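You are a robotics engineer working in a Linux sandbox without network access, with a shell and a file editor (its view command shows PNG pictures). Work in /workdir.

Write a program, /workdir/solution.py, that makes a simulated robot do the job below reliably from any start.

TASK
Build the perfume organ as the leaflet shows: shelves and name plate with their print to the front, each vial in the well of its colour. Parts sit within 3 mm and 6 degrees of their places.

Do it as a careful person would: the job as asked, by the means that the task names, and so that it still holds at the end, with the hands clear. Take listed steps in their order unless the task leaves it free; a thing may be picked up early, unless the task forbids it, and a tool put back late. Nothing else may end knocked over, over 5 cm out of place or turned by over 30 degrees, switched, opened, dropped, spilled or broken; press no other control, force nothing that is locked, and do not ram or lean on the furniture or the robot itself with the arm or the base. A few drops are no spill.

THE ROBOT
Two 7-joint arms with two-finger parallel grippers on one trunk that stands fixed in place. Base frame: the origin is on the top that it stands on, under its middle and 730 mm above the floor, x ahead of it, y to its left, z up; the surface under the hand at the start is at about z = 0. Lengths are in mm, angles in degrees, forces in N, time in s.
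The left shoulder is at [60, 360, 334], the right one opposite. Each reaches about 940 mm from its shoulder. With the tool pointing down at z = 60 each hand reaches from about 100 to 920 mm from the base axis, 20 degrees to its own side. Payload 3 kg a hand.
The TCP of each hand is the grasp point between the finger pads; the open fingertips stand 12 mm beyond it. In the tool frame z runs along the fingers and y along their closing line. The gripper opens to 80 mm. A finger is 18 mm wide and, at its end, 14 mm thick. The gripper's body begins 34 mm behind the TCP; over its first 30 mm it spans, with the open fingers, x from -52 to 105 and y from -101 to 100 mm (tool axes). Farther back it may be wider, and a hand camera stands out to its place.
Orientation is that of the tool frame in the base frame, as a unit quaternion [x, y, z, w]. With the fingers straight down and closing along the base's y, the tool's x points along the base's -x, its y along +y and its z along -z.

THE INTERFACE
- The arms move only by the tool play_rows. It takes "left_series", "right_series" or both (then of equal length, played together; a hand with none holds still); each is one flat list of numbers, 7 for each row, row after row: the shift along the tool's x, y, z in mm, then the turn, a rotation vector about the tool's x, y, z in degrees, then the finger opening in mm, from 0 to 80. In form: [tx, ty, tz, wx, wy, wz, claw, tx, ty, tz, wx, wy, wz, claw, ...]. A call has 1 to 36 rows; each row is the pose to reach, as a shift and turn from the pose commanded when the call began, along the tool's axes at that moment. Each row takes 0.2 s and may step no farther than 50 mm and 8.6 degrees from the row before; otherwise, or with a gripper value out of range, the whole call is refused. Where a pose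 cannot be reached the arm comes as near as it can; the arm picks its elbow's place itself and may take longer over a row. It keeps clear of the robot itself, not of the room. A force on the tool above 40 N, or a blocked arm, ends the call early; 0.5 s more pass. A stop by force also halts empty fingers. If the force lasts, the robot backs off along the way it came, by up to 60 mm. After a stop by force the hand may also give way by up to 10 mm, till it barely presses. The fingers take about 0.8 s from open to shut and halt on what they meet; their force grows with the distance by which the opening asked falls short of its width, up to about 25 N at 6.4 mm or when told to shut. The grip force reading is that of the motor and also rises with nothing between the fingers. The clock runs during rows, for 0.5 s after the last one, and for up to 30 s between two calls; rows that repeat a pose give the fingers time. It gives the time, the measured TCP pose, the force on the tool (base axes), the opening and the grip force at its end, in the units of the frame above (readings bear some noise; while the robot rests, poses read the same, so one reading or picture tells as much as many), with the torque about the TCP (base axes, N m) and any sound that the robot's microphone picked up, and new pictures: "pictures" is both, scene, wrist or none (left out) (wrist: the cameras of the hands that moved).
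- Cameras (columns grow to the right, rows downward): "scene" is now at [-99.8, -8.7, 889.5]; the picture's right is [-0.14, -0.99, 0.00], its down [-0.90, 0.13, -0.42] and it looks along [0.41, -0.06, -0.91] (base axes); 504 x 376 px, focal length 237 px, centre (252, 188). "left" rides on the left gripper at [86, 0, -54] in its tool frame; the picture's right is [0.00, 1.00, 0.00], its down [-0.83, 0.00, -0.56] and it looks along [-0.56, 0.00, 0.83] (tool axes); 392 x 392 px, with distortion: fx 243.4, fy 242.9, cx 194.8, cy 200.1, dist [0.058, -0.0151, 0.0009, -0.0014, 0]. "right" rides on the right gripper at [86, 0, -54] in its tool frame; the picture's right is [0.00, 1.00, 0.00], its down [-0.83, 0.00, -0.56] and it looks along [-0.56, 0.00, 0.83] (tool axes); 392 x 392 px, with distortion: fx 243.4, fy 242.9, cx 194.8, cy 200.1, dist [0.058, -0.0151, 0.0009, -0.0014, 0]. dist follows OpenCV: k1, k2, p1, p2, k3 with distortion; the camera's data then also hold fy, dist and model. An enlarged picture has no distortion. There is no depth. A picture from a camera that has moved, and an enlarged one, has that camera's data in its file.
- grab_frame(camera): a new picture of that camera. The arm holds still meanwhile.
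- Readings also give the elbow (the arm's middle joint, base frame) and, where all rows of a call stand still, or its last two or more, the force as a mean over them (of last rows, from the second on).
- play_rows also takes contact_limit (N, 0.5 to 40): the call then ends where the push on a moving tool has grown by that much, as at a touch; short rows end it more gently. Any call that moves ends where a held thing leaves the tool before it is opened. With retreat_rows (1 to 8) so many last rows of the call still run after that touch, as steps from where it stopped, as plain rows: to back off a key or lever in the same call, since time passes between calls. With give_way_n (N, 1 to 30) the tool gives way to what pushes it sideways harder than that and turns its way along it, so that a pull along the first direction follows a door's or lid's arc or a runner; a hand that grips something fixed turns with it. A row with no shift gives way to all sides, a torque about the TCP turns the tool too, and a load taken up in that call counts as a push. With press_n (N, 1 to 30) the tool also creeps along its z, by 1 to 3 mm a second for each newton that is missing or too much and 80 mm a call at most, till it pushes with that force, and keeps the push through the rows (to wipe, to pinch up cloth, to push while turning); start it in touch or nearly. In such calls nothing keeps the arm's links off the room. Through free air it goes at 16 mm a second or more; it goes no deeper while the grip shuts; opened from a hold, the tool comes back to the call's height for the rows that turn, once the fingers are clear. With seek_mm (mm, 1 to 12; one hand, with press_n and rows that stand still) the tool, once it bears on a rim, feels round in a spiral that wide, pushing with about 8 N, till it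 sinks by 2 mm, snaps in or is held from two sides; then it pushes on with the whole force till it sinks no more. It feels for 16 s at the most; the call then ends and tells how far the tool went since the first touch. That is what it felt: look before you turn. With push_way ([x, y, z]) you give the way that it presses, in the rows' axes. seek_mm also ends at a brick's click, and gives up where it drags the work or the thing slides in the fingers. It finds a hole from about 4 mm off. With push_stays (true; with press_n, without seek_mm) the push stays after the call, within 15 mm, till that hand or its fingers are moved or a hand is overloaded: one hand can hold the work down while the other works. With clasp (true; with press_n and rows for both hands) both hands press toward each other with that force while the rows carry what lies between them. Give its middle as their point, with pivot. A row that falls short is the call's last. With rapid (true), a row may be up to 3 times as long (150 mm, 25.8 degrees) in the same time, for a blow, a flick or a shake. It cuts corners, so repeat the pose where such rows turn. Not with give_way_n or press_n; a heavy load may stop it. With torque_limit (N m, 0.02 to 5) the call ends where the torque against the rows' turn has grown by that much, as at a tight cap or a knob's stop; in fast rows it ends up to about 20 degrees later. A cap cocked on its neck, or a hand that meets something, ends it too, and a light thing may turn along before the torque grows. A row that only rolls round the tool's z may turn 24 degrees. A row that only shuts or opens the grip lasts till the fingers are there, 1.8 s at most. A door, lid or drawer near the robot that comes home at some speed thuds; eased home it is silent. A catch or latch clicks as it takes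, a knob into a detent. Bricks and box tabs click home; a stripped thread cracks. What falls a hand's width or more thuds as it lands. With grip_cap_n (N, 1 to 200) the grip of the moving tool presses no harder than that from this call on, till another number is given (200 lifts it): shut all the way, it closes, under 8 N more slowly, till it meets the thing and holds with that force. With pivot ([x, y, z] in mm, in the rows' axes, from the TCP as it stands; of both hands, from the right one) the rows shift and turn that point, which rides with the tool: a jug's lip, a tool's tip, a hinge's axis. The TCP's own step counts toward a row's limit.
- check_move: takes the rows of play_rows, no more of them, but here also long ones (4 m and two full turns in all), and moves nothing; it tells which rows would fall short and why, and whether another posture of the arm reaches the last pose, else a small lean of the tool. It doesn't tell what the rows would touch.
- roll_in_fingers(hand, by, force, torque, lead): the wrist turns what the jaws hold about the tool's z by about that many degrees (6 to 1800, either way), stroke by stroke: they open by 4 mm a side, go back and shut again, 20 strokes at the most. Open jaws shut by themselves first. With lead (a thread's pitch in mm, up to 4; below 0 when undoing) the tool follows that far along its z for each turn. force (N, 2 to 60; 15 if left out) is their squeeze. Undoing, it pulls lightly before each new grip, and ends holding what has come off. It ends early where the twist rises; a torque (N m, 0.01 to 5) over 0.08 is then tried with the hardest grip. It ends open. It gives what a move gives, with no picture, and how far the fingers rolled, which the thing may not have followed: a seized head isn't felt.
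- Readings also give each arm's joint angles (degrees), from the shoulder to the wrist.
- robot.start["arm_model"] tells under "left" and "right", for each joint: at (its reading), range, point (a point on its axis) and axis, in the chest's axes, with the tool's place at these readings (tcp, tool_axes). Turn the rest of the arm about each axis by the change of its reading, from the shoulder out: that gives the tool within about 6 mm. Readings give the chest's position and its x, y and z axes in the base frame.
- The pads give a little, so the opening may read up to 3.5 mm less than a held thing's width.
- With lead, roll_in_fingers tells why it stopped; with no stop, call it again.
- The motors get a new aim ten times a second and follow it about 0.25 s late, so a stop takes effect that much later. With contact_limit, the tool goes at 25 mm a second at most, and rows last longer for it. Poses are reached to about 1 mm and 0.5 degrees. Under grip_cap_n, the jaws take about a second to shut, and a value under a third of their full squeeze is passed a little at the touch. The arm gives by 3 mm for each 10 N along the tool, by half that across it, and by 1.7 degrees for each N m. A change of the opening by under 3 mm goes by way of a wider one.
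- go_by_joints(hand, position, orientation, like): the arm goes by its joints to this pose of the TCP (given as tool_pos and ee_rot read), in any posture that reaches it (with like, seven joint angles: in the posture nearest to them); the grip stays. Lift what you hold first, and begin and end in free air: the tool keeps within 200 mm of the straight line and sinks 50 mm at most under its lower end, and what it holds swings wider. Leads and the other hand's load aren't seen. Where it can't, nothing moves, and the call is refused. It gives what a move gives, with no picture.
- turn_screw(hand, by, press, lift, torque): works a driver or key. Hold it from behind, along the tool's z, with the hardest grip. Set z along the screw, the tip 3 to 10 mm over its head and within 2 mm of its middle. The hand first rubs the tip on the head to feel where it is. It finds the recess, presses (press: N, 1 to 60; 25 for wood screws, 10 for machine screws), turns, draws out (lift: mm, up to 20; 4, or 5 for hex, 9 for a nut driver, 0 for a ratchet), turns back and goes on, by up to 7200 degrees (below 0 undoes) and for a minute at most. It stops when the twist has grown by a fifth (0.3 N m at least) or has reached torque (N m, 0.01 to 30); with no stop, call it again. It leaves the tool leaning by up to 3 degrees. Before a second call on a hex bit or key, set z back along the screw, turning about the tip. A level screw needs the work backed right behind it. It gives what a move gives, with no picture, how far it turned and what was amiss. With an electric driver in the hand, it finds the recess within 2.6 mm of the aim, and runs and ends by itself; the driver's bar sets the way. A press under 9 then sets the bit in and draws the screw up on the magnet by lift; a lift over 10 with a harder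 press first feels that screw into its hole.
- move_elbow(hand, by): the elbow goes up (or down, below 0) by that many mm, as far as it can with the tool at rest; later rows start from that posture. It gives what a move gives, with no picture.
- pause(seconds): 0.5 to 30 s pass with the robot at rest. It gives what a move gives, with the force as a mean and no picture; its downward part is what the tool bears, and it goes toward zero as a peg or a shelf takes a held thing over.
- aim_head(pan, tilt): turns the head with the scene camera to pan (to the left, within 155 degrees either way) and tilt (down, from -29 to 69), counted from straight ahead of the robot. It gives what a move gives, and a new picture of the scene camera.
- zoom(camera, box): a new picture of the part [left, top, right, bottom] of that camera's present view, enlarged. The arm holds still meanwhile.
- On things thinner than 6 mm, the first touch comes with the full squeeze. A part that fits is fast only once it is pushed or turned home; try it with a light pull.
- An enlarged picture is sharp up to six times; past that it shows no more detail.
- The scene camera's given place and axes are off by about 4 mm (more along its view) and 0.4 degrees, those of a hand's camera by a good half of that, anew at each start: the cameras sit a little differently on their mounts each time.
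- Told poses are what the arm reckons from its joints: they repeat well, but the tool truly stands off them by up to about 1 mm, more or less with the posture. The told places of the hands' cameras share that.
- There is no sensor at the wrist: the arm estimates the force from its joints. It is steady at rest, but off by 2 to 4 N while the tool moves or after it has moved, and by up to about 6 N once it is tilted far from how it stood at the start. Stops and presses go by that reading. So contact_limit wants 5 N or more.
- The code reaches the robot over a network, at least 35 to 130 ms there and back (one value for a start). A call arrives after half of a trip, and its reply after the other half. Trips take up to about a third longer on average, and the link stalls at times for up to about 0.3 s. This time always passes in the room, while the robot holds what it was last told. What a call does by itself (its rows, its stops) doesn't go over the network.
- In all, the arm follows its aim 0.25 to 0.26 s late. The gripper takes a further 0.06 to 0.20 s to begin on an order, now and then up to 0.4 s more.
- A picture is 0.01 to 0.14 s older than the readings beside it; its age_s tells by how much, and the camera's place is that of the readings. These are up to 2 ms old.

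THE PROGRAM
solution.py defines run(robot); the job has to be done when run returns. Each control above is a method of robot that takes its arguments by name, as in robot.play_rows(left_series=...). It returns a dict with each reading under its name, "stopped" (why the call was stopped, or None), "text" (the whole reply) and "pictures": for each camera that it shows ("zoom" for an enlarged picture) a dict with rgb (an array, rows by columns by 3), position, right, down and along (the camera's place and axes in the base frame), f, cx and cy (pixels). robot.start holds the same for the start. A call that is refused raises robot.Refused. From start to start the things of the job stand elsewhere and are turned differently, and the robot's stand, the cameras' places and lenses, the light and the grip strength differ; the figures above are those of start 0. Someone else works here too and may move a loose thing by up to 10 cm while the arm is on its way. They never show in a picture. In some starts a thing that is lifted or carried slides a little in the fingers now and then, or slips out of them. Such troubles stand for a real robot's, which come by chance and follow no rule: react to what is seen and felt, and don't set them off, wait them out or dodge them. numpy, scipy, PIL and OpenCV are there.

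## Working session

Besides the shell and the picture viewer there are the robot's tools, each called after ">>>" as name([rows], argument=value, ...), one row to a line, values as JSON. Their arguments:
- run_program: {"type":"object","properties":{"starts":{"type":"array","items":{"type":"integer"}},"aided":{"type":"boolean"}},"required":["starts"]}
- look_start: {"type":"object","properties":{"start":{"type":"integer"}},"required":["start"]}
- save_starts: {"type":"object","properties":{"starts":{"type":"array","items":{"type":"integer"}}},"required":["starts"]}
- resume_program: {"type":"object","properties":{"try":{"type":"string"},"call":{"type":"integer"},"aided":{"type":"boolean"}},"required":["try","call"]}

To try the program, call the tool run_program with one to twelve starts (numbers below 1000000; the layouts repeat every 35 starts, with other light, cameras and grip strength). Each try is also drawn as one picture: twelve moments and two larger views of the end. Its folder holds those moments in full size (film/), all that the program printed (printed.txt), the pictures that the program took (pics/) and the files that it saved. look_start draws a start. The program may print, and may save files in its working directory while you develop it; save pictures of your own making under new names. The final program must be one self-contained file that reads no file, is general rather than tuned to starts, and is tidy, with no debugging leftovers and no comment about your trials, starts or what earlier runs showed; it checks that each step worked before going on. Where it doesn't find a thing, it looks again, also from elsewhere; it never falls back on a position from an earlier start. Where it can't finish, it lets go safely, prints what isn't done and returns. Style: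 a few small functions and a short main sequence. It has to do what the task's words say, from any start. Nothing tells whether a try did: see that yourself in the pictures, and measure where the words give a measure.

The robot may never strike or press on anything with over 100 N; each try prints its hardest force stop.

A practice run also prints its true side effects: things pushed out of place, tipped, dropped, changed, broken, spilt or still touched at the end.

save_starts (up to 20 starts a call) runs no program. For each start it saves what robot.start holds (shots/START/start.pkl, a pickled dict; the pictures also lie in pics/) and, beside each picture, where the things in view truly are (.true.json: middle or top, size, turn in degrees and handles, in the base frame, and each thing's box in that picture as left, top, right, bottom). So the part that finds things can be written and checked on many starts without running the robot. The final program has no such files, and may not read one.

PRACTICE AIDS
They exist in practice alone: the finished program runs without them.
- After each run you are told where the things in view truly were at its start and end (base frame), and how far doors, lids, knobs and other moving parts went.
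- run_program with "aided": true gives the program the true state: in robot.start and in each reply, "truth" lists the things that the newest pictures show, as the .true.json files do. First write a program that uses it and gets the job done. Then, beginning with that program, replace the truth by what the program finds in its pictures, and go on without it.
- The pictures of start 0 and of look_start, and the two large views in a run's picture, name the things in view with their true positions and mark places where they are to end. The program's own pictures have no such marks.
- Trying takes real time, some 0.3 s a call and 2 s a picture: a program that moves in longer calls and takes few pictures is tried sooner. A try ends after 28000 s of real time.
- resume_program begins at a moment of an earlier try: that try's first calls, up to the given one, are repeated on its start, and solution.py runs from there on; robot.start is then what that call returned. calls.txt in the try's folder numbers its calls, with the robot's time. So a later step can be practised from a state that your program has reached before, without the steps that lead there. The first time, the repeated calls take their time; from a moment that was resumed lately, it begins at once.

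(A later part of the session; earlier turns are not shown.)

>>> run_program(starts=[37,44,36,54,18,39,40,41,42,51])

```text
start 37: the program ran to its end; ended at 902 s after 739 calls; force stops 0; side effects: none; picture: runs/041_start37/film.png
truly, at the start (base frame, mm): organ base middle [390.0, -15.0, 8.0], turned -89.0 degrees; stepped side middle [370.0, -364.0, 52.0], turned -84.0 degrees; stepped side middle [375.0, -410.0, 52.0], turned -84.0 degrees; green organ shelf middle [348.0, 265.0, 20.0], turned -90.0 degrees; black essence vial middle [430.0, -254.0, 43.0], turned -84.0 degrees; red essence vial middle [281.0, -214.0, 43.0], turned -84.0 degrees; blue essence vial middle [365.0, -316.0, 43.0], turned -84.0 degrees; pink organ shelf middle [418.0, 265.0, 20.0], turned -90.0 degrees; pink essence vial middle [425.0, -199.0, 43.0], turned -84.0 degrees; purple essence vial middle [293.0, -324.0, 43.0], turned -84.0 degrees; white essence vial middle [359.0, -261.0, 43.0], turned -84.0 degrees; cream organ shelf middle [180.0, 84.0, 8.0], turned 75.0 degrees; yellow essence vial middle [353.0, -207.0, 43.0], turned -84.0 degrees; orange essence vial middle [436.0, -309.0, 43.0], turned -84.0 degrees; green essence vial middle [287.0, -269.0, 43.0], turned -84.0 degrees; name plate middle [488.0, 265.0, 21.0], turned -90.0 degrees
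truly, at the end (base frame, mm): organ base middle [390.0, -15.0, 8.0], turned -89.0 degrees; stepped side middle [408.0, -110.0, 54.0], turned -89.0 degrees; stepped side middle [406.0, 80.0, 54.0], turned -89.0 degrees; green organ shelf middle [363.0, -15.0, 40.0], turned -89.0 degrees; black essence vial middle [363.0, 41.0, 72.0], turned -89.0 degrees; red essence vial middle [363.0, -15.0, 72.0], turned -89.0 degrees; blue essence vial middle [364.0, -71.0, 72.0], turned -89.0 degrees; pink organ shelf middle [407.0, -14.0, 68.0], turned -89.0 degrees; pink essence vial middle [406.0, 42.0, 100.0], turned -89.0 degrees; purple essence vial middle [407.0, -14.0, 100.0], turned -89.0 degrees; white essence vial middle [409.0, -70.0, 100.0], turned -89.0 degrees; cream organ shelf middle [451.0, -14.0, 96.0], turned -90.0 degrees; yellow essence vial middle [450.0, 42.0, 128.0], turned -89.0 degrees; orange essence vial middle [451.0, -14.0, 128.0], turned -89.0 degrees; green essence vial middle [451.0, -70.0, 128.0], turned -89.0 degrees; name plate middle [319.0, -15.0, 24.0], turned -89.0 degrees
the cream shelf is not where it was
not done: []

start 44: the program ran to its end; ended at 850 s after 707 calls; force stops 0; side effects: none; picture: runs/041_start44/film.png
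truly, at the start (base frame, mm): organ base middle [380.0, -10.0, 8.0], turned -90.0 degrees; stepped side middle [355.0, -340.0, 52.0], turned -95.0 degrees; stepped side middle [351.0, -386.0, 52.0], turned -95.0 degrees; green organ shelf middle [303.0, 230.0, 20.0], turned 98.0 degrees; black essence vial middle [436.0, -244.0, 43.0], turned -95.0 degrees; red essence vial middle [298.0, -176.0, 43.0], turned -95.0 degrees; blue essence vial middle [359.0, -292.0, 43.0], turned -95.0 degrees; pink organ shelf middle [406.0, 289.0, 20.0], turned 76.0 degrees; pink essence vial middle [441.0, -189.0, 43.0], turned -95.0 degrees; purple essence vial middle [288.0, -286.0, 43.0], turned -95.0 degrees; white essence vial middle [364.0, -237.0, 43.0], turned -95.0 degrees; cream organ shelf middle [207.0, 128.0, 8.0], turned -84.0 degrees; yellow essence vial middle [369.0, -183.0, 43.0], turned -95.0 degrees; orange essence vial middle [431.0, -299.0, 43.0], turned -95.0 degrees; green essence vial middle [293.0, -231.0, 43.0], turned -95.0 degrees; name plate middle [486.0, 264.0, 21.0], turned -91.0 degrees
truly, at the end (base frame, mm): organ base middle [380.0, -10.0, 8.0], turned -90.0 degrees; stepped side middle [397.0, 85.0, 54.0], turned -90.0 degrees; green organ shelf middle [352.0, -10.0, 40.0], turned -90.0 degrees; black essence vial middle [353.0, 47.0, 72.0], turned -91.0 degrees; red essence vial middle [353.0, -10.0, 72.0], turned -91.0 degrees; blue essence vial middle [353.0, -65.0, 72.0], turned -91.0 degrees; pink organ shelf middle [396.0, -10.0, 68.0], turned -91.0 degrees; pink essence vial middle [397.0, 46.0, 100.0], turned -91.0 degrees; purple essence vial middle [396.0, -11.0, 100.0], turned -91.0 degrees; white essence vial middle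 [396.0, -67.0, 100.0], turned -91.0 degrees; cream organ shelf middle [441.0, -10.0, 96.0], turned -90.0 degrees; yellow essence vial middle [442.0, 46.0, 128.0], turned -91.0 degrees; orange essence vial middle [440.0, -11.0, 128.0], turned -91.0 degrees; green essence vial middle [440.0, -67.0, 128.0], turned -91.0 degrees; name plate middle [307.0, -9.0, 24.0], turned -90.0 degrees
not done: []

start 36: the program ran to its end; ended at 808 s after 708 calls; force stops 0; side effects: none; picture: runs/041_start36/film.png
truly, at the start (base frame, mm): organ base middle [375.0, -14.0, 8.0], turned -91.0 degrees; stepped side middle [364.0, -360.0, 52.0], turned -88.0 degrees; stepped side middle [366.0, -406.0, 52.0], turned -88.0 degrees; green organ shelf middle [346.0, 284.0, 20.0], turned -88.0 degrees; black essence vial middle [432.0, -254.0, 43.0], turned -88.0 degrees; red essence vial middle [286.0, -205.0, 43.0], turned -88.0 degrees; blue essence vial middle [362.0, -312.0, 43.0], turned -88.0 degrees; pink organ shelf middle [415.0, 287.0, 20.0], turned -88.0 degrees; pink essence vial middle [430.0, -199.0, 43.0], turned -88.0 degrees; purple essence vial middle [290.0, -315.0, 43.0], turned -88.0 degrees; white essence vial middle [360.0, -257.0, 43.0], turned -88.0 degrees; cream organ shelf middle [246.0, 306.0, 20.0], turned 92.0 degrees; yellow essence vial middle [358.0, -202.0, 43.0], turned -88.0 degrees; orange essence vial middle [434.0, -309.0, 43.0], turned -88.0 degrees; green essence vial middle [288.0, -260.0, 43.0], turned -88.0 degrees; name plate middle [485.0, 290.0, 21.0], turned -88.0 degrees
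truly, at the end (base frame, mm): organ base middle [375.0, -14.0, 8.0], turned -91.0 degrees; stepped side middle [393.0, 81.0, 54.0], turned -91.0 degrees; green organ shelf middle [347.0, -13.0, 40.0], turned -91.0 degrees; black essence vial middle [349.0, 42.0, 72.0], turned -92.0 degrees; red essence vial middle [348.0, -14.0, 72.0], turned -92.0 degrees; blue essence vial middle [346.0, -70.0, 72.0], turned -91.0 degrees; pink organ shelf middle [390.0, -14.0, 68.0], turned -91.0 degrees; pink essence vial middle [391.0, 41.0, 100.0], turned -91.0 degrees; purple essence vial middle [391.0, -14.0, 100.0], turned -91.0 degrees; white essence vial middle [390.0, -70.0, 100.0], turned -91.0 degrees; cream organ shelf middle [435.0, -15.0, 96.0], turned -92.0 degrees; yellow essence vial middle [437.0, 41.0, 128.0], turned -92.0 degrees; orange essence vial middle [435.0, -16.0, 128.0], turned -92.0 degrees; green essence vial middle [433.0, -71.0, 128.0], turned -92.0 degrees; name plate middle [301.0, -13.0, 24.0], turned -91.0 degrees
not done: []

start 54: the program ran to its end; ended at 1044 s after 698 calls; force stops 0; side effects: none; picture: runs/041_start54/film.png
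truly, at the start (base frame, mm): organ base middle [405.0, -9.0, 8.0], turned -92.0 degrees; stepped side middle [326.0, -356.0, 52.0], turned -109.0 degrees; stepped side middle [311.0, -400.0, 52.0], turned -109.0 degrees; green organ shelf middle [318.0, 297.0, 20.0], turned -90.0 degrees; black essence vial middle [427.0, -282.0, 43.0], turned -109.0 degrees; red essence vial middle [309.0, -184.0, 43.0], turned -109.0 degrees; blue essence vial middle [341.0, -311.0, 43.0], turned -109.0 degrees; pink organ shelf middle [419.0, 275.0, 20.0], turned 82.0 degrees; pink essence vial middle [445.0, -230.0, 43.0], turned -109.0 degrees; purple essence vial middle [273.0, -288.0, 43.0], turned -109.0 degrees; white essence vial middle [359.0, -259.0, 43.0], turned -109.0 degrees; cream organ shelf middle [206.0, 197.0, 8.0], turned 89.0 degrees; yellow essence vial middle [377.0, -207.0, 43.0], turned -109.0 degrees; orange essence vial middle [409.0, -334.0, 43.0], turned -109.0 degrees; green essence vial middle [291.0, -236.0, 43.0], turned -109.0 degrees; name plate middle [489.0, 264.0, 21.0], turned -90.0 degrees
truly, at the end (base frame, mm): organ base middle [405.0, -9.0, 8.0], turned -92.0 degrees; stepped side middle [424.0, 85.0, 54.0], turned -92.0 degrees; green organ shelf middle [377.0, -8.0, 40.0], turned -92.0 degrees; black essence vial middle [427.0, -282.0, 43.0], turned -109.0 degrees; red essence vial middle [309.0, -184.0, 43.0], turned -109.0 degrees; blue essence vial middle [341.0, -311.0, 43.0], turned -109.0 degrees; pink organ shelf middle [421.0, -10.0, 68.0], turned -92.0 degrees; pink essence vial middle [423.0, 46.0, 100.0], turned -92.0 degrees; purple essence vial middle [421.0, -10.0, 100.0], turned -92.0 degrees; white essence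 vial middle [404.0, -163.0, 20.0], turned 35.0 degrees; cream organ shelf middle [466.0, -11.0, 96.0], turned -92.0 degrees; yellow essence vial middle [468.0, 44.0, 128.0], turned -92.0 degrees; orange essence vial middle [466.0, -11.0, 128.0], turned -92.0 degrees; green essence vial middle [464.0, -68.0, 128.0], turned -86.0 degrees; name plate middle [489.0, 264.0, 21.0], turned -90.0 degrees
stopped in row 8 (left hand): the held thing left the tool; the commanded pose is now the measured one
the white vial is not where it was
no hand can bring the white vial to its place
the white vial is not where it was
the white vial is not to be seen
the white vial is not where it was
not done: ['white vial', 'black vial', 'red vial', 'blue vial', 'name plate']

start 18: the program ran to its end; ended at 1004 s after 783 calls; force stops 0; side effects: none; picture: runs/041_start18/film.png
truly, at the start (base frame, mm): organ base middle [327.0, 9.0, 8.0], turned 84.0 degrees; stepped side middle [388.0, -335.0, 52.0], turned -92.0 degrees; stepped side middle [387.0, -381.0, 52.0], turned -92.0 degrees; green organ shelf middle [342.0, 284.0, 20.0], turned -90.0 degrees; black essence vial middle [463.0, -234.0, 43.0], turned -92.0 degrees; red essence vial middle [321.0, -175.0, 43.0], turned -92.0 degrees; blue essence vial middle [390.0, -287.0, 43.0], turned -92.0 degrees; pink organ shelf middle [417.0, 342.0, 20.0], turned -89.0 degrees; pink essence vial middle [465.0, -179.0, 43.0], turned -92.0 degrees; purple essence vial middle [318.0, -285.0, 43.0], turned -92.0 degrees; white essence vial middle [391.0, -232.0, 43.0], turned -92.0 degrees; cream organ shelf middle [216.0, 310.0, 18.0], turned -49.0 degrees; yellow essence vial middle [393.0, -177.0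, 43.0], turned -92.0 degrees; orange essence vial middle [462.0, -289.0, 43.0], turned -92.0 degrees; green essence vial middle [319.0, -230.0, 43.0], turned -92.0 degrees; name plate middle [482.0, 283.0, 21.0], turned -90.0 degrees
truly, at the end (base frame, mm): organ base middle [327.0, 9.0, 8.0], turned 84.0 degrees; stepped side middle [321.0, 106.0, 54.0], turned 84.0 degrees; stepped side middle [301.0, -83.0, 54.0], turned 84.0 degrees; green organ shelf middle [355.0, 7.0, 40.0], turned 84.0 degrees; black essence vial middle [349.0, -48.0, 72.0], turned 84.0 degrees; red essence vial middle [355.0, 7.0, 72.0], turned 84.0 degrees; blue essence vial middle [361.0, 62.0, 72.0], turned 84.0 degrees; pink organ shelf middle [311.0, 11.0, 68.0], turned 84.0 degrees; pink essence vial middle [305.0, -45.0, 100.0], turned 84.0 degrees; purple essence vial middle [312.0, 11.0, 100.0], turned 84.0 degrees; white essence vial middle [317.0, 67.0, 100.0], turned 84.0 degrees; cream organ shelf middle [267.0, 16.0, 96.0], turned 84.0 degrees; yellow essence vial middle [262.0, -39.0, 128.0], turned 84.0 degrees; orange essence vial middle [267.0, 17.0, 128.0], turned 84.0 degrees; green essence vial middle [273.0, 71.0, 128.0], turned 84.0 degrees; name plate middle [398.0, 1.0, 24.0], turned 84.0 degrees
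not done: []

start 39: the program ran to its end; ended at 890 s after 760 calls; force stops 0; side effects: none; picture: runs/041_start39/film.png
truly, at the start (base frame, mm): organ base middle [380.0, -10.0, 8.0], turned -90.0 degrees; stepped side middle [344.0, -340.0, 52.0], turned -96.0 degrees; stepped side middle [340.0, -386.0, 52.0], turned -96.0 degrees; green organ shelf middle [342.0, 262.0, 20.0], turned -87.0 degrees; black essence vial middle [426.0, -244.0, 43.0], turned -96.0 degrees; red essence vial middle [288.0, -176.0, 43.0], turned -96.0 degrees; blue essence vial middle [349.0, -292.0, 43.0], turned -96.0 degrees; pink organ shelf middle [412.0, 266.0, 20.0], turned -87.0 degrees; pink essence vial middle [431.0, -190.0, 43.0], turned -96.0 degrees; purple essence vial middle [277.0, -285.0, 43.0], turned -96.0 degrees; white essence vial middle [354.0, -237.0, 43.0], turned -96.0 degrees; cream organ shelf middle [199.0, 213.0, 17.0], turned -149.0 degrees; yellow essence vial middle [360.0, -183.0, 43.0], turned -96.0 degrees; orange essence vial middle [421.0, -299.0, 43.0], turned -96.0 degrees; green essence vial middle [283.0, -230.0, 43.0], turned -96.0 degrees; name plate middle [482.0, 270.0, 21.0], turned -87.0 degrees
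truly, at the end (base frame, mm): organ base middle [380.0, -10.0, 8.0], turned -90.0 degrees; stepped side middle [396.0, -105.0, 54.0], turned -90.0 degrees; stepped side middle [396.0, 85.0, 54.0], turned -90.0 degrees; green organ shelf middle [353.0, -10.0, 40.0], turned -90.0 degrees; black essence vial middle [353.0, 46.0, 72.0], turned -90.0 degrees; red essence vial middle [352.0, -10.0, 72.0], turned -89.0 degrees; blue essence vial middle [353.0, -66.0, 72.0], turned -89.0 degrees; pink organ shelf middle [397.0, -10.0, 68.0], turned -90.0 degrees; pink essence vial middle [396.0, 46.0, 100.0], turned -89.0 degrees; purple essence vial middle [396.0, -10.0, 100.0], turned -89.0 degrees; white essence vial middle [397.0, -67.0, 100.0], turned -89.0 degrees; cream organ shelf middle [441.0, -9.0, 96.0], turned -90.0 degrees; yellow essence vial middle [441.0, 46.0, 128.0], turned -89.0 degrees; orange essence vial middle [441.0, -9.0, 128.0], turned -89.0 degrees; green essence vial middle [440.0, -65.0, 128.0], turned -89.0 degrees; name plate middle [308.0, -9.0, 24.0], turned -90.0 degrees
not done: []

start 40: the program ran to its end; ended at 1130 s after 837 calls; force stops 0; side effects: none; picture: runs/041_start40/film.png
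truly, at the start (base frame, mm): organ base middle [414.0, -9.0, 8.0], turned 95.0 degrees; stepped side middle [364.0, -341.0, 52.0], turned -92.0 degrees; stepped side middle [362.0, -387.0, 52.0], turned -92.0 degrees; green organ shelf middle [348.0, 265.0, 20.0], turned -90.0 degrees; black essence vial middle [440.0, -241.0, 43.0], turned -92.0 degrees; red essence vial middle [299.0, -180.0, 43.0], turned -92.0 degrees; blue essence vial middle [366.0, -293.0, 43.0], turned -92.0 degrees; pink organ shelf middle [418.0, 265.0, 20.0], turned -90.0 degrees; pink essence vial middle [443.0, -186.0, 43.0], turned -92.0 degrees; purple essence vial middle [294.0, -290.0, 43.0], turned -92.0 degrees; white essence vial middle [368.0, -238.0, 43.0], turned -92.0 degrees; cream organ shelf middle [218.0, 265.0, 8.0], turned -92.0 degrees; yellow essence vial middle [371.0, -183.0, 43.0], turned -92.0 degrees; orange essence vial middle [438.0, -296.0, 43.0], turned -92.0 degrees; green essence vial middle [296.0, -235.0, 43.0], turned -92.0 degrees; name plate middle [488.0, 265.0, 21.0], turned -90.0 degrees
truly, at the end (base frame, mm): organ base middle [305.0, -12.0, 8.0], turned 96.0 degrees; stepped side middle [280.0, 81.0, 54.0], turned 96.0 degrees; stepped side middle [300.0, -108.0, 54.0], turned 96.0 degrees; green organ shelf middle [334.0, -9.0, 40.0], turned 96.0 degrees; black essence vial middle [339.0, -65.0, 72.0], turned 97.0 degrees; red essence vial middle [333.0, -8.0, 72.0], turned 97.0 degrees; blue essence vial middle [328.0, 47.0, 72.0], turned 97.0 degrees; pink organ shelf middle [290.0, -14.0, 68.0], turned 96.0 degrees; pink essence vial middle [296.0, -69.0, 100.0], turned 97.0 degrees; purple essence vial middle [291.0, -14.0, 100.0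], turned 97.0 degrees; white essence vial middle [285.0, 42.0, 100.0], turned 103.0 degrees; cream organ shelf middle [247.0, -18.0, 96.0], turned 96.0 degrees; yellow essence vial middle [252.0, -74.0, 128.0], turned 97.0 degrees; orange essence vial middle [247.0, -18.0, 128.0], turned 95.0 degrees; green essence vial middle [241.0, 37.0, 128.0], turned 97.0 degrees; name plate middle [378.0, -4.0, 24.0], turned 96.0 degrees
stopped in row 7 (left hand): the held thing left the tool; the commanded pose is now the measured one
the name plate does not sit right
no hand can bring the name plate to its place
no hand can bring the name plate to its place
no hand can bring the name plate to its place
no hand can bring the name plate to its place
no hand can bring the name plate to its place
not done: ['name plate']

start 41: the program ran to its end; ended at 883 s after 731 calls; force stops 0; side effects: none; picture: runs/041_start41/film.png
truly, at the start (base frame, mm): organ base middle [211.0, 8.0, 8.0], turned -82.0 degrees; stepped side middle [355.0, -333.0, 52.0], turned -88.0 degrees; stepped side middle [357.0, -379.0, 52.0], turned -88.0 degrees; green organ shelf middle [329.0, 299.0, 20.0], turned -81.0 degrees; black essence vial middle [423.0, -227.0, 43.0], turned -88.0 degrees; red essence vial middle [277.0, -178.0, 43.0], turned -88.0 degrees; blue essence vial middle [353.0, -285.0, 43.0], turned -88.0 degrees; pink organ shelf middle [391.0, 347.0, 20.0], turned -86.0 degrees; pink essence vial middle [420.0, -172.0, 43.0], turned -88.0 degrees; purple essence vial middle [281.0, -288.0, 43.0], turned -88.0 degrees; white essence vial middle [351.0, -230.0, 43.0], turned -88.0 degrees; cream organ shelf middle [259.0, 288.0, 20.0], turned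 -81.0 degrees; yellow essence vial middle [349.0, -175.0, 43.0], turned -88.0 degrees; orange essence vial middle [425.0, -282.0, 43.0], turned -88.0 degrees; green essence vial middle [279.0, -233.0, 43.0], turned -88.0 degrees; name plate middle [467.0, 321.0, 21.0], turned -81.0 degrees
truly, at the end (base frame, mm): organ base middle [376.0, 12.0, 8.0], turned -82.0 degrees; stepped side middle [379.0, 108.0, 54.0], turned -82.0 degrees; green organ shelf middle [348.0, 9.0, 40.0], turned -82.0 degrees; black essence vial middle [342.0, 64.0, 72.0], turned -82.0 degrees; red essence vial middle [349.0, 9.0, 72.0], turned -74.0 degrees; blue essence vial middle [356.0, -47.0, 72.0], turned -82.0 degrees; pink organ shelf middle [392.0, 14.0, 68.0], turned -82.0 degrees; pink essence vial middle [384.0, 69.0, 100.0], turned -81.0 degrees; purple essence vial middle [392.0, 13.0, 100.0], turned -81.0 degrees; white essence vial middle [401.0, -42.0, 100.0], turned -75.0 degrees; cream organ shelf middle [436.0, 20.0, 96.0], turned -82.0 degrees; yellow essence vial middle [428.0, 75.0, 128.0], turned -81.0 degrees; orange essence vial middle [436.0, 19.0, 128.0], turned -81.0 degrees; green essence vial middle [443.0, -36.0, 128.0], turned -81.0 degrees; name plate middle [303.0, 2.0, 24.0], turned -82.0 degrees; label roll middle [-30.0, 820.0, 195.0], turned 90.0 degrees
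not done: []

start 42: the program ran to its end; ended at 1318 s after 975 calls; force stops 0; side effects: none; picture: runs/041_start42/film.png
truly, at the start (base frame, mm): organ base middle [321.0, -7.0, 8.0], turned 83.0 degrees; stepped side middle [373.0, -338.0, 52.0], turned -90.0 degrees; stepped side middle [373.0, -384.0, 52.0], turned -90.0 degrees; green organ shelf middle [351.0, 341.0, 20.0], turned -93.0 degrees; black essence vial middle [445.0, -235.0, 43.0], turned -90.0 degrees; red essence vial middle [301.0, -179.0, 43.0], turned -90.0 degrees; blue essence vial middle [373.0, -290.0, 43.0], turned -90.0 degrees; pink organ shelf middle [418.0, 267.0, 20.0], turned -91.0 degrees; pink essence vial middle [445.0, -180.0, 43.0], turned -90.0 degrees; purple essence vial middle [301.0, -289.0, 43.0], turned -90.0 degrees; white essence vial middle [373.0, -235.0, 43.0], turned -90.0 degrees; cream organ shelf middle [224.0, 281.0, 16.0], turned -81.0 degrees; yellow essence vial middle [373.0, -180.0, 43.0], turned -90.0 degrees; orange essence vial middle [445.0, -290.0, 43.0], turned -90.0 degrees; green essence vial middle [301.0, -234.0, 43.0], turned -90.0 degrees; name plate middle [487.0, 265.0, 21.0], turned -91.0 degrees
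truly, at the end (base frame, mm): organ base middle [321.0, -7.0, 8.0], turned 83.0 degrees; stepped side middle [293.0, -99.0, 54.0], turned 83.0 degrees; green organ shelf middle [349.0, -10.0, 40.0], turned 83.0 degrees; black essence vial middle [341.0, -65.0, 72.0], turned 83.0 degrees; red essence vial middle [348.0, -10.0, 72.0], turned 83.0 degrees; blue essence vial middle [356.0, 46.0, 72.0], turned 83.0 degrees; pink organ shelf middle [305.0, -4.0, 68.0], turned 83.0 degrees; pink essence vial middle [298.0, -60.0, 100.0], turned 83.0 degrees; purple essence vial middle [306.0, -5.0, 100.0], turned 83.0 degrees; white essence vial middle [312.0, 51.0, 100.0], turned 83.0 degrees; cream organ shelf middle [262.0, 1.0, 96.0], turned 83.0 degrees; yellow essence vial middle [255.0, -54.0, 128.0], turned 83.0 degrees; orange essence vial middle [261.0, 2.0, 128.0], turned 83.0 degrees; green essence vial middle [268.0, 56.0, 128.0], turned 83.0 degrees; name plate middle [392.0, -16.0, 24.0], turned 83.0 degrees; label roll middle [-30.0, 820.0, 195.0], turned 90.0 degrees
the name plate does not sit right
not done: []

start 51: the program ran to its end; ended at 1011 s after 802 calls; force stops 0; side effects: none; picture: runs/041_start51/film.png
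truly, at the start (base frame, mm): organ base middle [338.0, -16.0, 8.0], turned 174.0 degrees; stepped side middle [370.0, -370.0, 52.0], turned -91.0 degrees; stepped side middle [369.0, -416.0, 52.0], turned -91.0 degrees; green organ shelf middle [341.0, 285.0, 20.0], turned -89.0 degrees; black essence vial middle [443.0, -268.0, 43.0], turned -91.0 degrees; red essence vial middle [300.0, -211.0, 43.0], turned -91.0 degrees; blue essence vial middle [370.0, -322.0, 43.0], turned -91.0 degrees; pink organ shelf middle [411.0, 286.0, 20.0], turned -89.0 degrees; pink essence vial middle [444.0, -213.0, 43.0], turned -91.0 degrees; purple essence vial middle [298.0, -321.0, 43.0], turned -91.0 degrees; white essence vial middle [371.0, -267.0, 43.0], turned -91.0 degrees; cream organ shelf middle [245.0, 348.0, 20.0], turned 109.0 degrees; yellow essence vial middle [372.0, -212.0, 43.0], turned -91.0 degrees; orange essence vial middle [442.0, -323.0, 43.0], turned -91.0 degrees; green essence vial middle [299.0, -266.0, 43.0], turned -91.0 degrees; name plate middle [481.0, 287.0, 21.0], turned -89.0 degrees
truly, at the end (base frame, mm): organ base middle [338.0, -16.0, 8.0], turned 174.0 degrees; stepped side middle [242.0, -23.0, 54.0], turned 174.0 degrees; stepped side middle [431.0, -43.0, 54.0], turned 174.0 degrees; green organ shelf middle [341.0, 11.0, 40.0], turned 174.0 degrees; black essence vial middle [397.0, 5.0, 72.0], turned 174.0 degrees; red essence vial middle [341.0, 11.0, 72.0], turned 174.0 degrees; blue essence vial middle [285.0, 17.0, 72.0], turned 174.0 degrees; pink organ shelf middle [336.0, -32.0, 68.0], turned 174.0 degrees; pink essence vial middle [392.0, -37.0, 100.0], turned 174.0 degrees; purple essence vial middle [336.0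, -32.0, 100.0], turned 174.0 degrees; white essence vial middle [281.0, -26.0, 100.0], turned 175.0 degrees; cream organ shelf middle [332.0, -76.0, 96.0], turned 174.0 degrees; yellow essence vial middle [387.0, -82.0, 128.0], turned 174.0 degrees; orange essence vial middle [332.0, -76.0, 128.0], turned 174.0 degrees; green essence vial middle [277.0, -70.0, 128.0], turned 174.0 degrees; name plate middle [346.0, 55.0, 24.0], turned 174.0 degrees
not done: []
```

```bash
cd /workdir; ls; ls dev | head -100; wc -l src/*.py; ls runs 2>/dev/null | tail -5; ls -d */ | head -50
```

```text
dev
pics
runs
shots
solution.py
src
start0
a.txt
b.txt
base.py
build.py
cache_10.pkl
cache_12.pkl
cache_14.pkl
cache_15.pkl
cache_19.pkl
cache_3.pkl
cache_4.pkl
cache_5.pkl
cache_6.pkl
cache_8.pkl
cal.py
e1.py
e2.py
e3.py
e30.py
e31.py
e32.py
e33.py
e34.py
e35.py
e36.py
e37.py
e38.py
e39.py
e40.py
e41.py
e42.py
e43.py
e44.py
e45.py
e46.py
e47.py
e48.py
e49.py
e50.py
e51.py
ed.py
fake.py
feas.py
feas2.py
feas3.py
kin.py
lib.py
log.py
m.png
m2.png
m_aid.py
m_cal.py
m_drag.py
m_drop.py
m_pl.py
m_probe.py
many.sh
mont.py
rect.py
refine.py
resurvey.py
sheet.py
src_v1
src_v2
src_v3
src_v4
src_v5
st0.py
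stress.py
sum.sh
surveyed.pkl
syn.py
t1.py
t10.py
t11.py
t12.py
t13.py
t14.py
t15.py
t16.py
t17.py
t18.py
t19.py
t2.py
t20.py
t21.py
t22.py
t23.py
t24.py
t25.py
t26.py
t27.py
t3.py
t30.py
t31.py
t32.py
t33.py
t34.py
t35.py
t36.py
  161 src/a_geometry.py
   79 src/b_kit.py
  149 src/c_fit.py
  129 src/d_search.py
  191 src/e_arm.py
  167 src/f_parts.py
  518 src/g_bench.py
 1394 total
041_start41
041_start42
041_start44
041_start51
041_start54
dev/
pics/
runs/
shots/
src/
start0/
```

```bash
cd /workdir; cat src/a_geometry.py src/b_kit.py
```

```text
"""Builds the perfume organ in the order of its leaflet.

Every part is a small solid model. It is found in the head camera's pictures by colour and outline, fitted
to the edges in a hand camera's pictures, carried to its place, and looked at again once it is let go.
Poses are 4 x 4 matrices; lengths are in mm and angles in degrees.
"""
import itertools
from dataclasses import dataclass, replace
from functools import cached_property, lru_cache

import cv2
import numpy as np
from scipy.ndimage import gaussian_filter1d, maximum_filter1d
from scipy.spatial import cKDTree
from scipy.spatial.transform import Rotation


# ---------------------------------------------------------------- poses

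def shift(x=0.0, y=0.0, z=0.0):
    pose = np.eye(4)
    pose[:3, 3] = x, y, z
    return pose


def turn(x=0.0, y=0.0, z=0.0):
    pose = np.eye(4)
    pose[:3, :3] = Rotation.from_rotvec([x, y, z], degrees=True).as_matrix()
    return pose


def step(six):
    return shift(*six[:3]) @ turn(*six[3:])


def inv(pose):
    return np.linalg.inv(pose)


def between(a, b):
    """The shift and rotation vector that lead from pose a to pose b, in a's axes."""
    d = inv(a) @ b
    return np.r_[d[:3, 3], Rotation.from_matrix(d[:3, :3]).as_rotvec(degrees=True)]


def carry(pose, points):
    return points @ pose[:3, :3].T + pose[:3, 3]


def norm(v):
    return np.linalg.norm(v, axis=-1)


def unit(v):
    return v / np.maximum(norm(v), 1e-9)[..., None]


def heading(pose):
    return np.degrees(np.arctan2(pose[1, 0], pose[0, 0]))


def wrap(angle):
    return (angle + 180) % 360 - 180


def downward(yaw):
    """The tool pointing down, its camera on the side that yaw tells."""
    return turn(z=yaw) @ turn(x=180)


def straight(a, b, pitch=30.0, twist=7.0):
    """The poses on the straight way from a to b, a left out."""
    six = between(a, b)
    n = int(max(norm(six[:3]) / pitch, norm(six[3:]) / twist) + 0.999)
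    return [a @ step(six * k / n) for k in range(1, n + 1)]


# ---------------------------------------------------------------- solids

def line(a, b, pitch=3.0):
    """Edge samples along a line: rows of point and direction."""
    a, b = np.array(a, float), np.array(b, float)
    n = max(2, int(norm(b - a) / pitch))
    share = (np.arange(n)[:, None] + 0.75) / (n + 0.5)
    return np.hstack([a + share * (b - a), np.tile(unit(b - a), (n, 1))])


def loop(corners, pitch=3.0):
    return np.vstack([line(a, b, pitch) for a, b in zip(corners, np.roll(corners, -1, 0))])


def rectangle(x, y, z, half_x, half_y):
    return np.array([[x + i * half_x, y + j * half_y, z] for i, j in ((-1, -1), (1, -1), (1, 1), (-1, 1))])


def prism(corners, along, pitch=3.0):
    corners = np.array(corners, float)
    return np.vstack([loop(corners, pitch), loop(corners + along, pitch)]
                     + [line(c, c + along, pitch) for c in corners])


def circle(x, y, z, radius, n=24):
    a = np.arange(n) * 2 * np.pi / n
    c, s, o = np.cos(a), np.sin(a), np.zeros(n)
    return np.c_[x + radius * c, y + radius * s, z + o, -s, c, o]


class Shape:
    """Boxes (x0, x1, y0, y1, z0, z1) and upright rods (x, y, radius, z0, z1), with the edges that show on
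    them and spots (point, normal, colour) that tell their colours."""

    def __init__(self, boxes=(), rods=(), edges=(), spots=()):
        self.boxes = np.array(boxes, float).reshape(-1, 3, 2)
        self.rods = np.array(rods, float).reshape(-1, 5)
        self.edges = np.vstack([np.zeros((0, 6)), *edges])
        self.spots = np.vstack([np.zeros((0, 9)), *spots])
        around = [[[x - r, x + r], [y - r, y + r], [z0, z1]] for x, y, r, z0, z1 in self.rods]
        self.blocks = np.vstack([self.boxes, np.reshape(around, (-1, 3, 2))])
        self.corners = np.array([c for b in self.blocks for c in itertools.product(*b)])
        self.middle = (self.corners.min(0) + self.corners.max(0)) / 2

    @cached_property
    def wire(self):
        """Points along the edges of the solid's boxes and round its rods."""
        cages = [prism(rectangle(*b[:2].mean(1), b[2, 0], *np.ptp(b[:2], axis=1) / 2), (0, 0, np.ptp(b[2])), 6.0)
                 for b in self.boxes]
        rings = [circle(x, y, z, r, 16) for x, y, r, z0, z1 in self.rods for z in np.linspace(z0, z1, 4)]
        return np.vstack(cages + rings)[:, :3]

    def distance(self, points):
        """How far points lie outside the solid; below zero inside."""
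        x, y, z = np.moveaxis(points, -1, 0)
        d = np.full(x.shape, np.inf)
        for (x0, x1), (y0, y1), (z0, z1) in self.boxes:
            d = np.minimum(d, np.max([x0 - x, x - x1, y0 - y, y - y1, z0 - z, z - z1], 0))
        for x0, y0, r, z0, z1 in self.rods:
            d = np.minimum(d, np.max([np.hypot(x - x0, y - y0) - r, z0 - z, z - z1], 0))
        return d

    def outline(self, eye):
        """The edges, with the flanks of the rods as they show from the eye."""
        flanks = []
        for x, y, r, z0, z1 in self.rods:
            way = np.arctan2(eye[1] - y, eye[0] - x)
            half = np.arccos(min(1.0, r / np.hypot(eye[0] - x, eye[1] - y)))
            for a in (way - half, way + half):
                foot = x + r * np.cos(a), y + r * np.sin(a)
                flanks.append(line((*foot, z0 + 1), (*foot, z1 - 1), 2.0))
        return np.vstack([self.edges, *flanks])


def clearance(shape, pose, solids, enough=30.0):
    """The least gap between a solid and the other solids (shape, pose)."""
    least, box = enough, carry(pose, shape.corners)
    for other, place in solids:
        other_box = carry(place, other.corners)
        if max(*(box.min(0) - other_box.max(0)), *(other_box.min(0) - box.max(0))) < least:
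            seen_from_other = inv(place) @ pose
            least = min(least, other.distance(carry(seen_from_other, shape.wire)).min(),
                        shape.distance(carry(inv(seen_from_other), other.wire)).min())
    return least


# ---------------------------------------------------------------- the kit
# A part's frame: the origin under its middle, x to the right as seen from the front, y to the back, z up.

BASE_TOP, SLOT_FLOOR, SIDE_X, SIDE_Y, PLATE_Y, PLATE_FLOOR = 16.0, 6.0, 95.0, 16.0, -72.0, 7.0
STEP_Y, STEP_Z, PEG = (44.0, 0.0, -44.0), (82.0, 54.0, 26.0), 14.0
SHELF_TOP, WELL_X, WELL_FLOOR = 16.0, (-56.0, 0.0, 56.0), 6.0
VIAL_TOP, PLATE_TOP, TRAY_TOP = 68.0, 34.0, 12.0
LEAFLET = {"cream": ("yellow", "orange", "green"), "rose": ("pink", "purple", "white"),
           "teal": ("black", "red", "blue")}
COLOURS = {  # CIE Lab of a face that looks up, where the table is a grey of 170
    "table": (70, 0, 0), "tray": (59, 4, 15),
    "wood": (55, 6, 24), "walnut": (36, 4, 5), "slot": (14, 1, 1), "gold": (69, 2, 42), "enamel": (18, -4, 5),
    "cream": (82, -1, 11), "rose": (65, 19, 2), "teal": (39, -12, 2), "glass": (20, 9, 9),
    "yellow": (76, -2, 62), "orange": (55, 30, 47), "green": (57, -37, 30), "pink": (55, 42, -4), "white": (87, -1, 0),
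    "purple": (38, 30, -36), "black": (22, 1, -1), "red": (46, 44, 25), "blue": (40, 11, -42)}
UP, DOWN, FRONT, BACK = (0, 0, 1), (0, 0, -1), (0, -1, 0), (0, 1, 0)


def patch(colour, normal, xs, ys, zs):
    return np.array([[*point, *normal, *COLOURS[colour]] for point in itertools.product(xs, ys, zs)])


def belt(colour, radius, zs):
    return np.vstack([patch(colour, (x / radius, y / radius, 0), [x], [y], zs) for x, y in circle(0, 0, 0, radius, 8)[:, :2]])


def upright(x, y, z, half_x, half_z):
    return rectangle(x, z, y, half_x, half_z)[:, [0, 2, 1]]


def base_shape():
    slots = [rectangle(x, SIDE_Y, BASE_TOP, 4.5, 66.45) for x in (-SIDE_X, SIDE_X)]
    slots.append(rectangle(0, PLATE_Y, BASE_TOP, 70.45, 3.45))
    return Shape(boxes=[(-115, 115, -92, 92, 0, BASE_TOP)],
                 edges=[prism(rectangle(0, 0, 0, 114.9, 91.9), (0, 0, BASE_TOP), 5.0), *map(loop, slots)],
                 spots=[patch("walnut", UP, (0, -108, -55, 55, 108), (0, -85, 85), [BASE_TOP]),
                        patch("slot", UP, (-SIDE_X, SIDE_X), (-40, 16, 72), [BASE_TOP]),
                        patch("slot", UP, (-60, -20, 20, 60), [PLATE_Y], [BASE_TOP])])


def side_shape():
    steps = list(zip(STEP_Y, STEP_Z))
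    profile = [(-4, -66, 0), (-4, 66, 0)] + [(-4, y + d, z) for y, z in steps for d in (22, -22)]
    return Shape(boxes=[(-4, 4, y - 22, 66, 0, z) for y, z in steps],
                 rods=[(0, y, 3.5, z, z + PEG - 2.5) for y, z in steps], edges=[prism(profile, (8, 0, 0), 2.5)],
                 spots=[patch("wood", UP, [0], (y - 14, y + 14), [z]) for y, z in steps]
                 + [patch("wood", (x / 4, 0, 0), [x], [y], (15, z - 5)) for y, z in steps for x in (-4, 4)])


def shelf_shape(colour):
    rims = [circle(x, 0, SHELF_TOP, 14.3) for x in WELL_X]
    rims += [circle(x, 0, z, 4.25, 12) for x in (-SIDE_X, SIDE_X) for z in (0.5, SHELF_TOP)]
    prints = [loop(upright(x, -21, 7.85, 22.1, 5.1), 4.0) for x in WELL_X]
    wells = list(zip(WELL_X, LEAFLET[colour]))
    return Shape(boxes=[(-108, 108, -21, 21, 0.5, SHELF_TOP)],
                 edges=[prism(rectangle(0, 0, 0.5, 108, 21), (0, 0, SHELF_TOP - 0.5), 4.0), *rims, *prints],
                 spots=[patch(colour, UP, (28, -28, -80, 80, -103, 103), (-14, 14), [SHELF_TOP]),
                        patch(colour, DOWN, (0, -56, 56, -80, 80), (0, -14, 14), [0.5]), patch(colour, BACK, WELL_X, [21], [8])]
                 + [patch(hue, FRONT, [x], [-21], [8]) for x, hue in wells]
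                 + [patch(hue, UP, [x], [0], [SHELF_TOP - 5]) for x, hue in wells])


def vial_shape(colour):
    rings = ((1.2, 13.35), (9, 13.7), (43, 13.7), (52.2, 10.55), (67, 10.55), (VIAL_TOP, 9.5))
    return Shape(rods=[(0, 0, 13.7, 1, 44), (0, 0, 10.55, 52.2, 67)], edges=[circle(0, 0, z, r, 32) for z, r in rings],
                 spots=[patch(colour, UP, (-4.5, 4.5), (-4.5, 4.5), [VIAL_TOP]), belt(colour, 10.55, [60]),
                        belt(colour, 13.7, [36]), belt("glass", 13.0, [46.5])])


def plate_shape():
    ends = [line((x, -2, PLATE_TOP), (x, 2, PLATE_TOP), 0.6) for x in (-69.8, 69.8)]
    xs = (0, -64, -43, -21, 21, 43, 64)
    return Shape(boxes=[(-70, 70, -3, 3, 0, PLATE_TOP)],
                 edges=[prism(rectangle(0, 0, 0, 69.8, 2.85), (0, 0, PLATE_TOP), 2.0), *ends,
                        loop(upright(0, -3, 22, 68.3, 10.7))],
                 spots=[patch("gold", UP, xs, [0], [PLATE_TOP]), patch("gold", BACK, xs, [3], [22]),
                        patch("enamel", FRONT, xs, [-3], (15, 28.5))])
```

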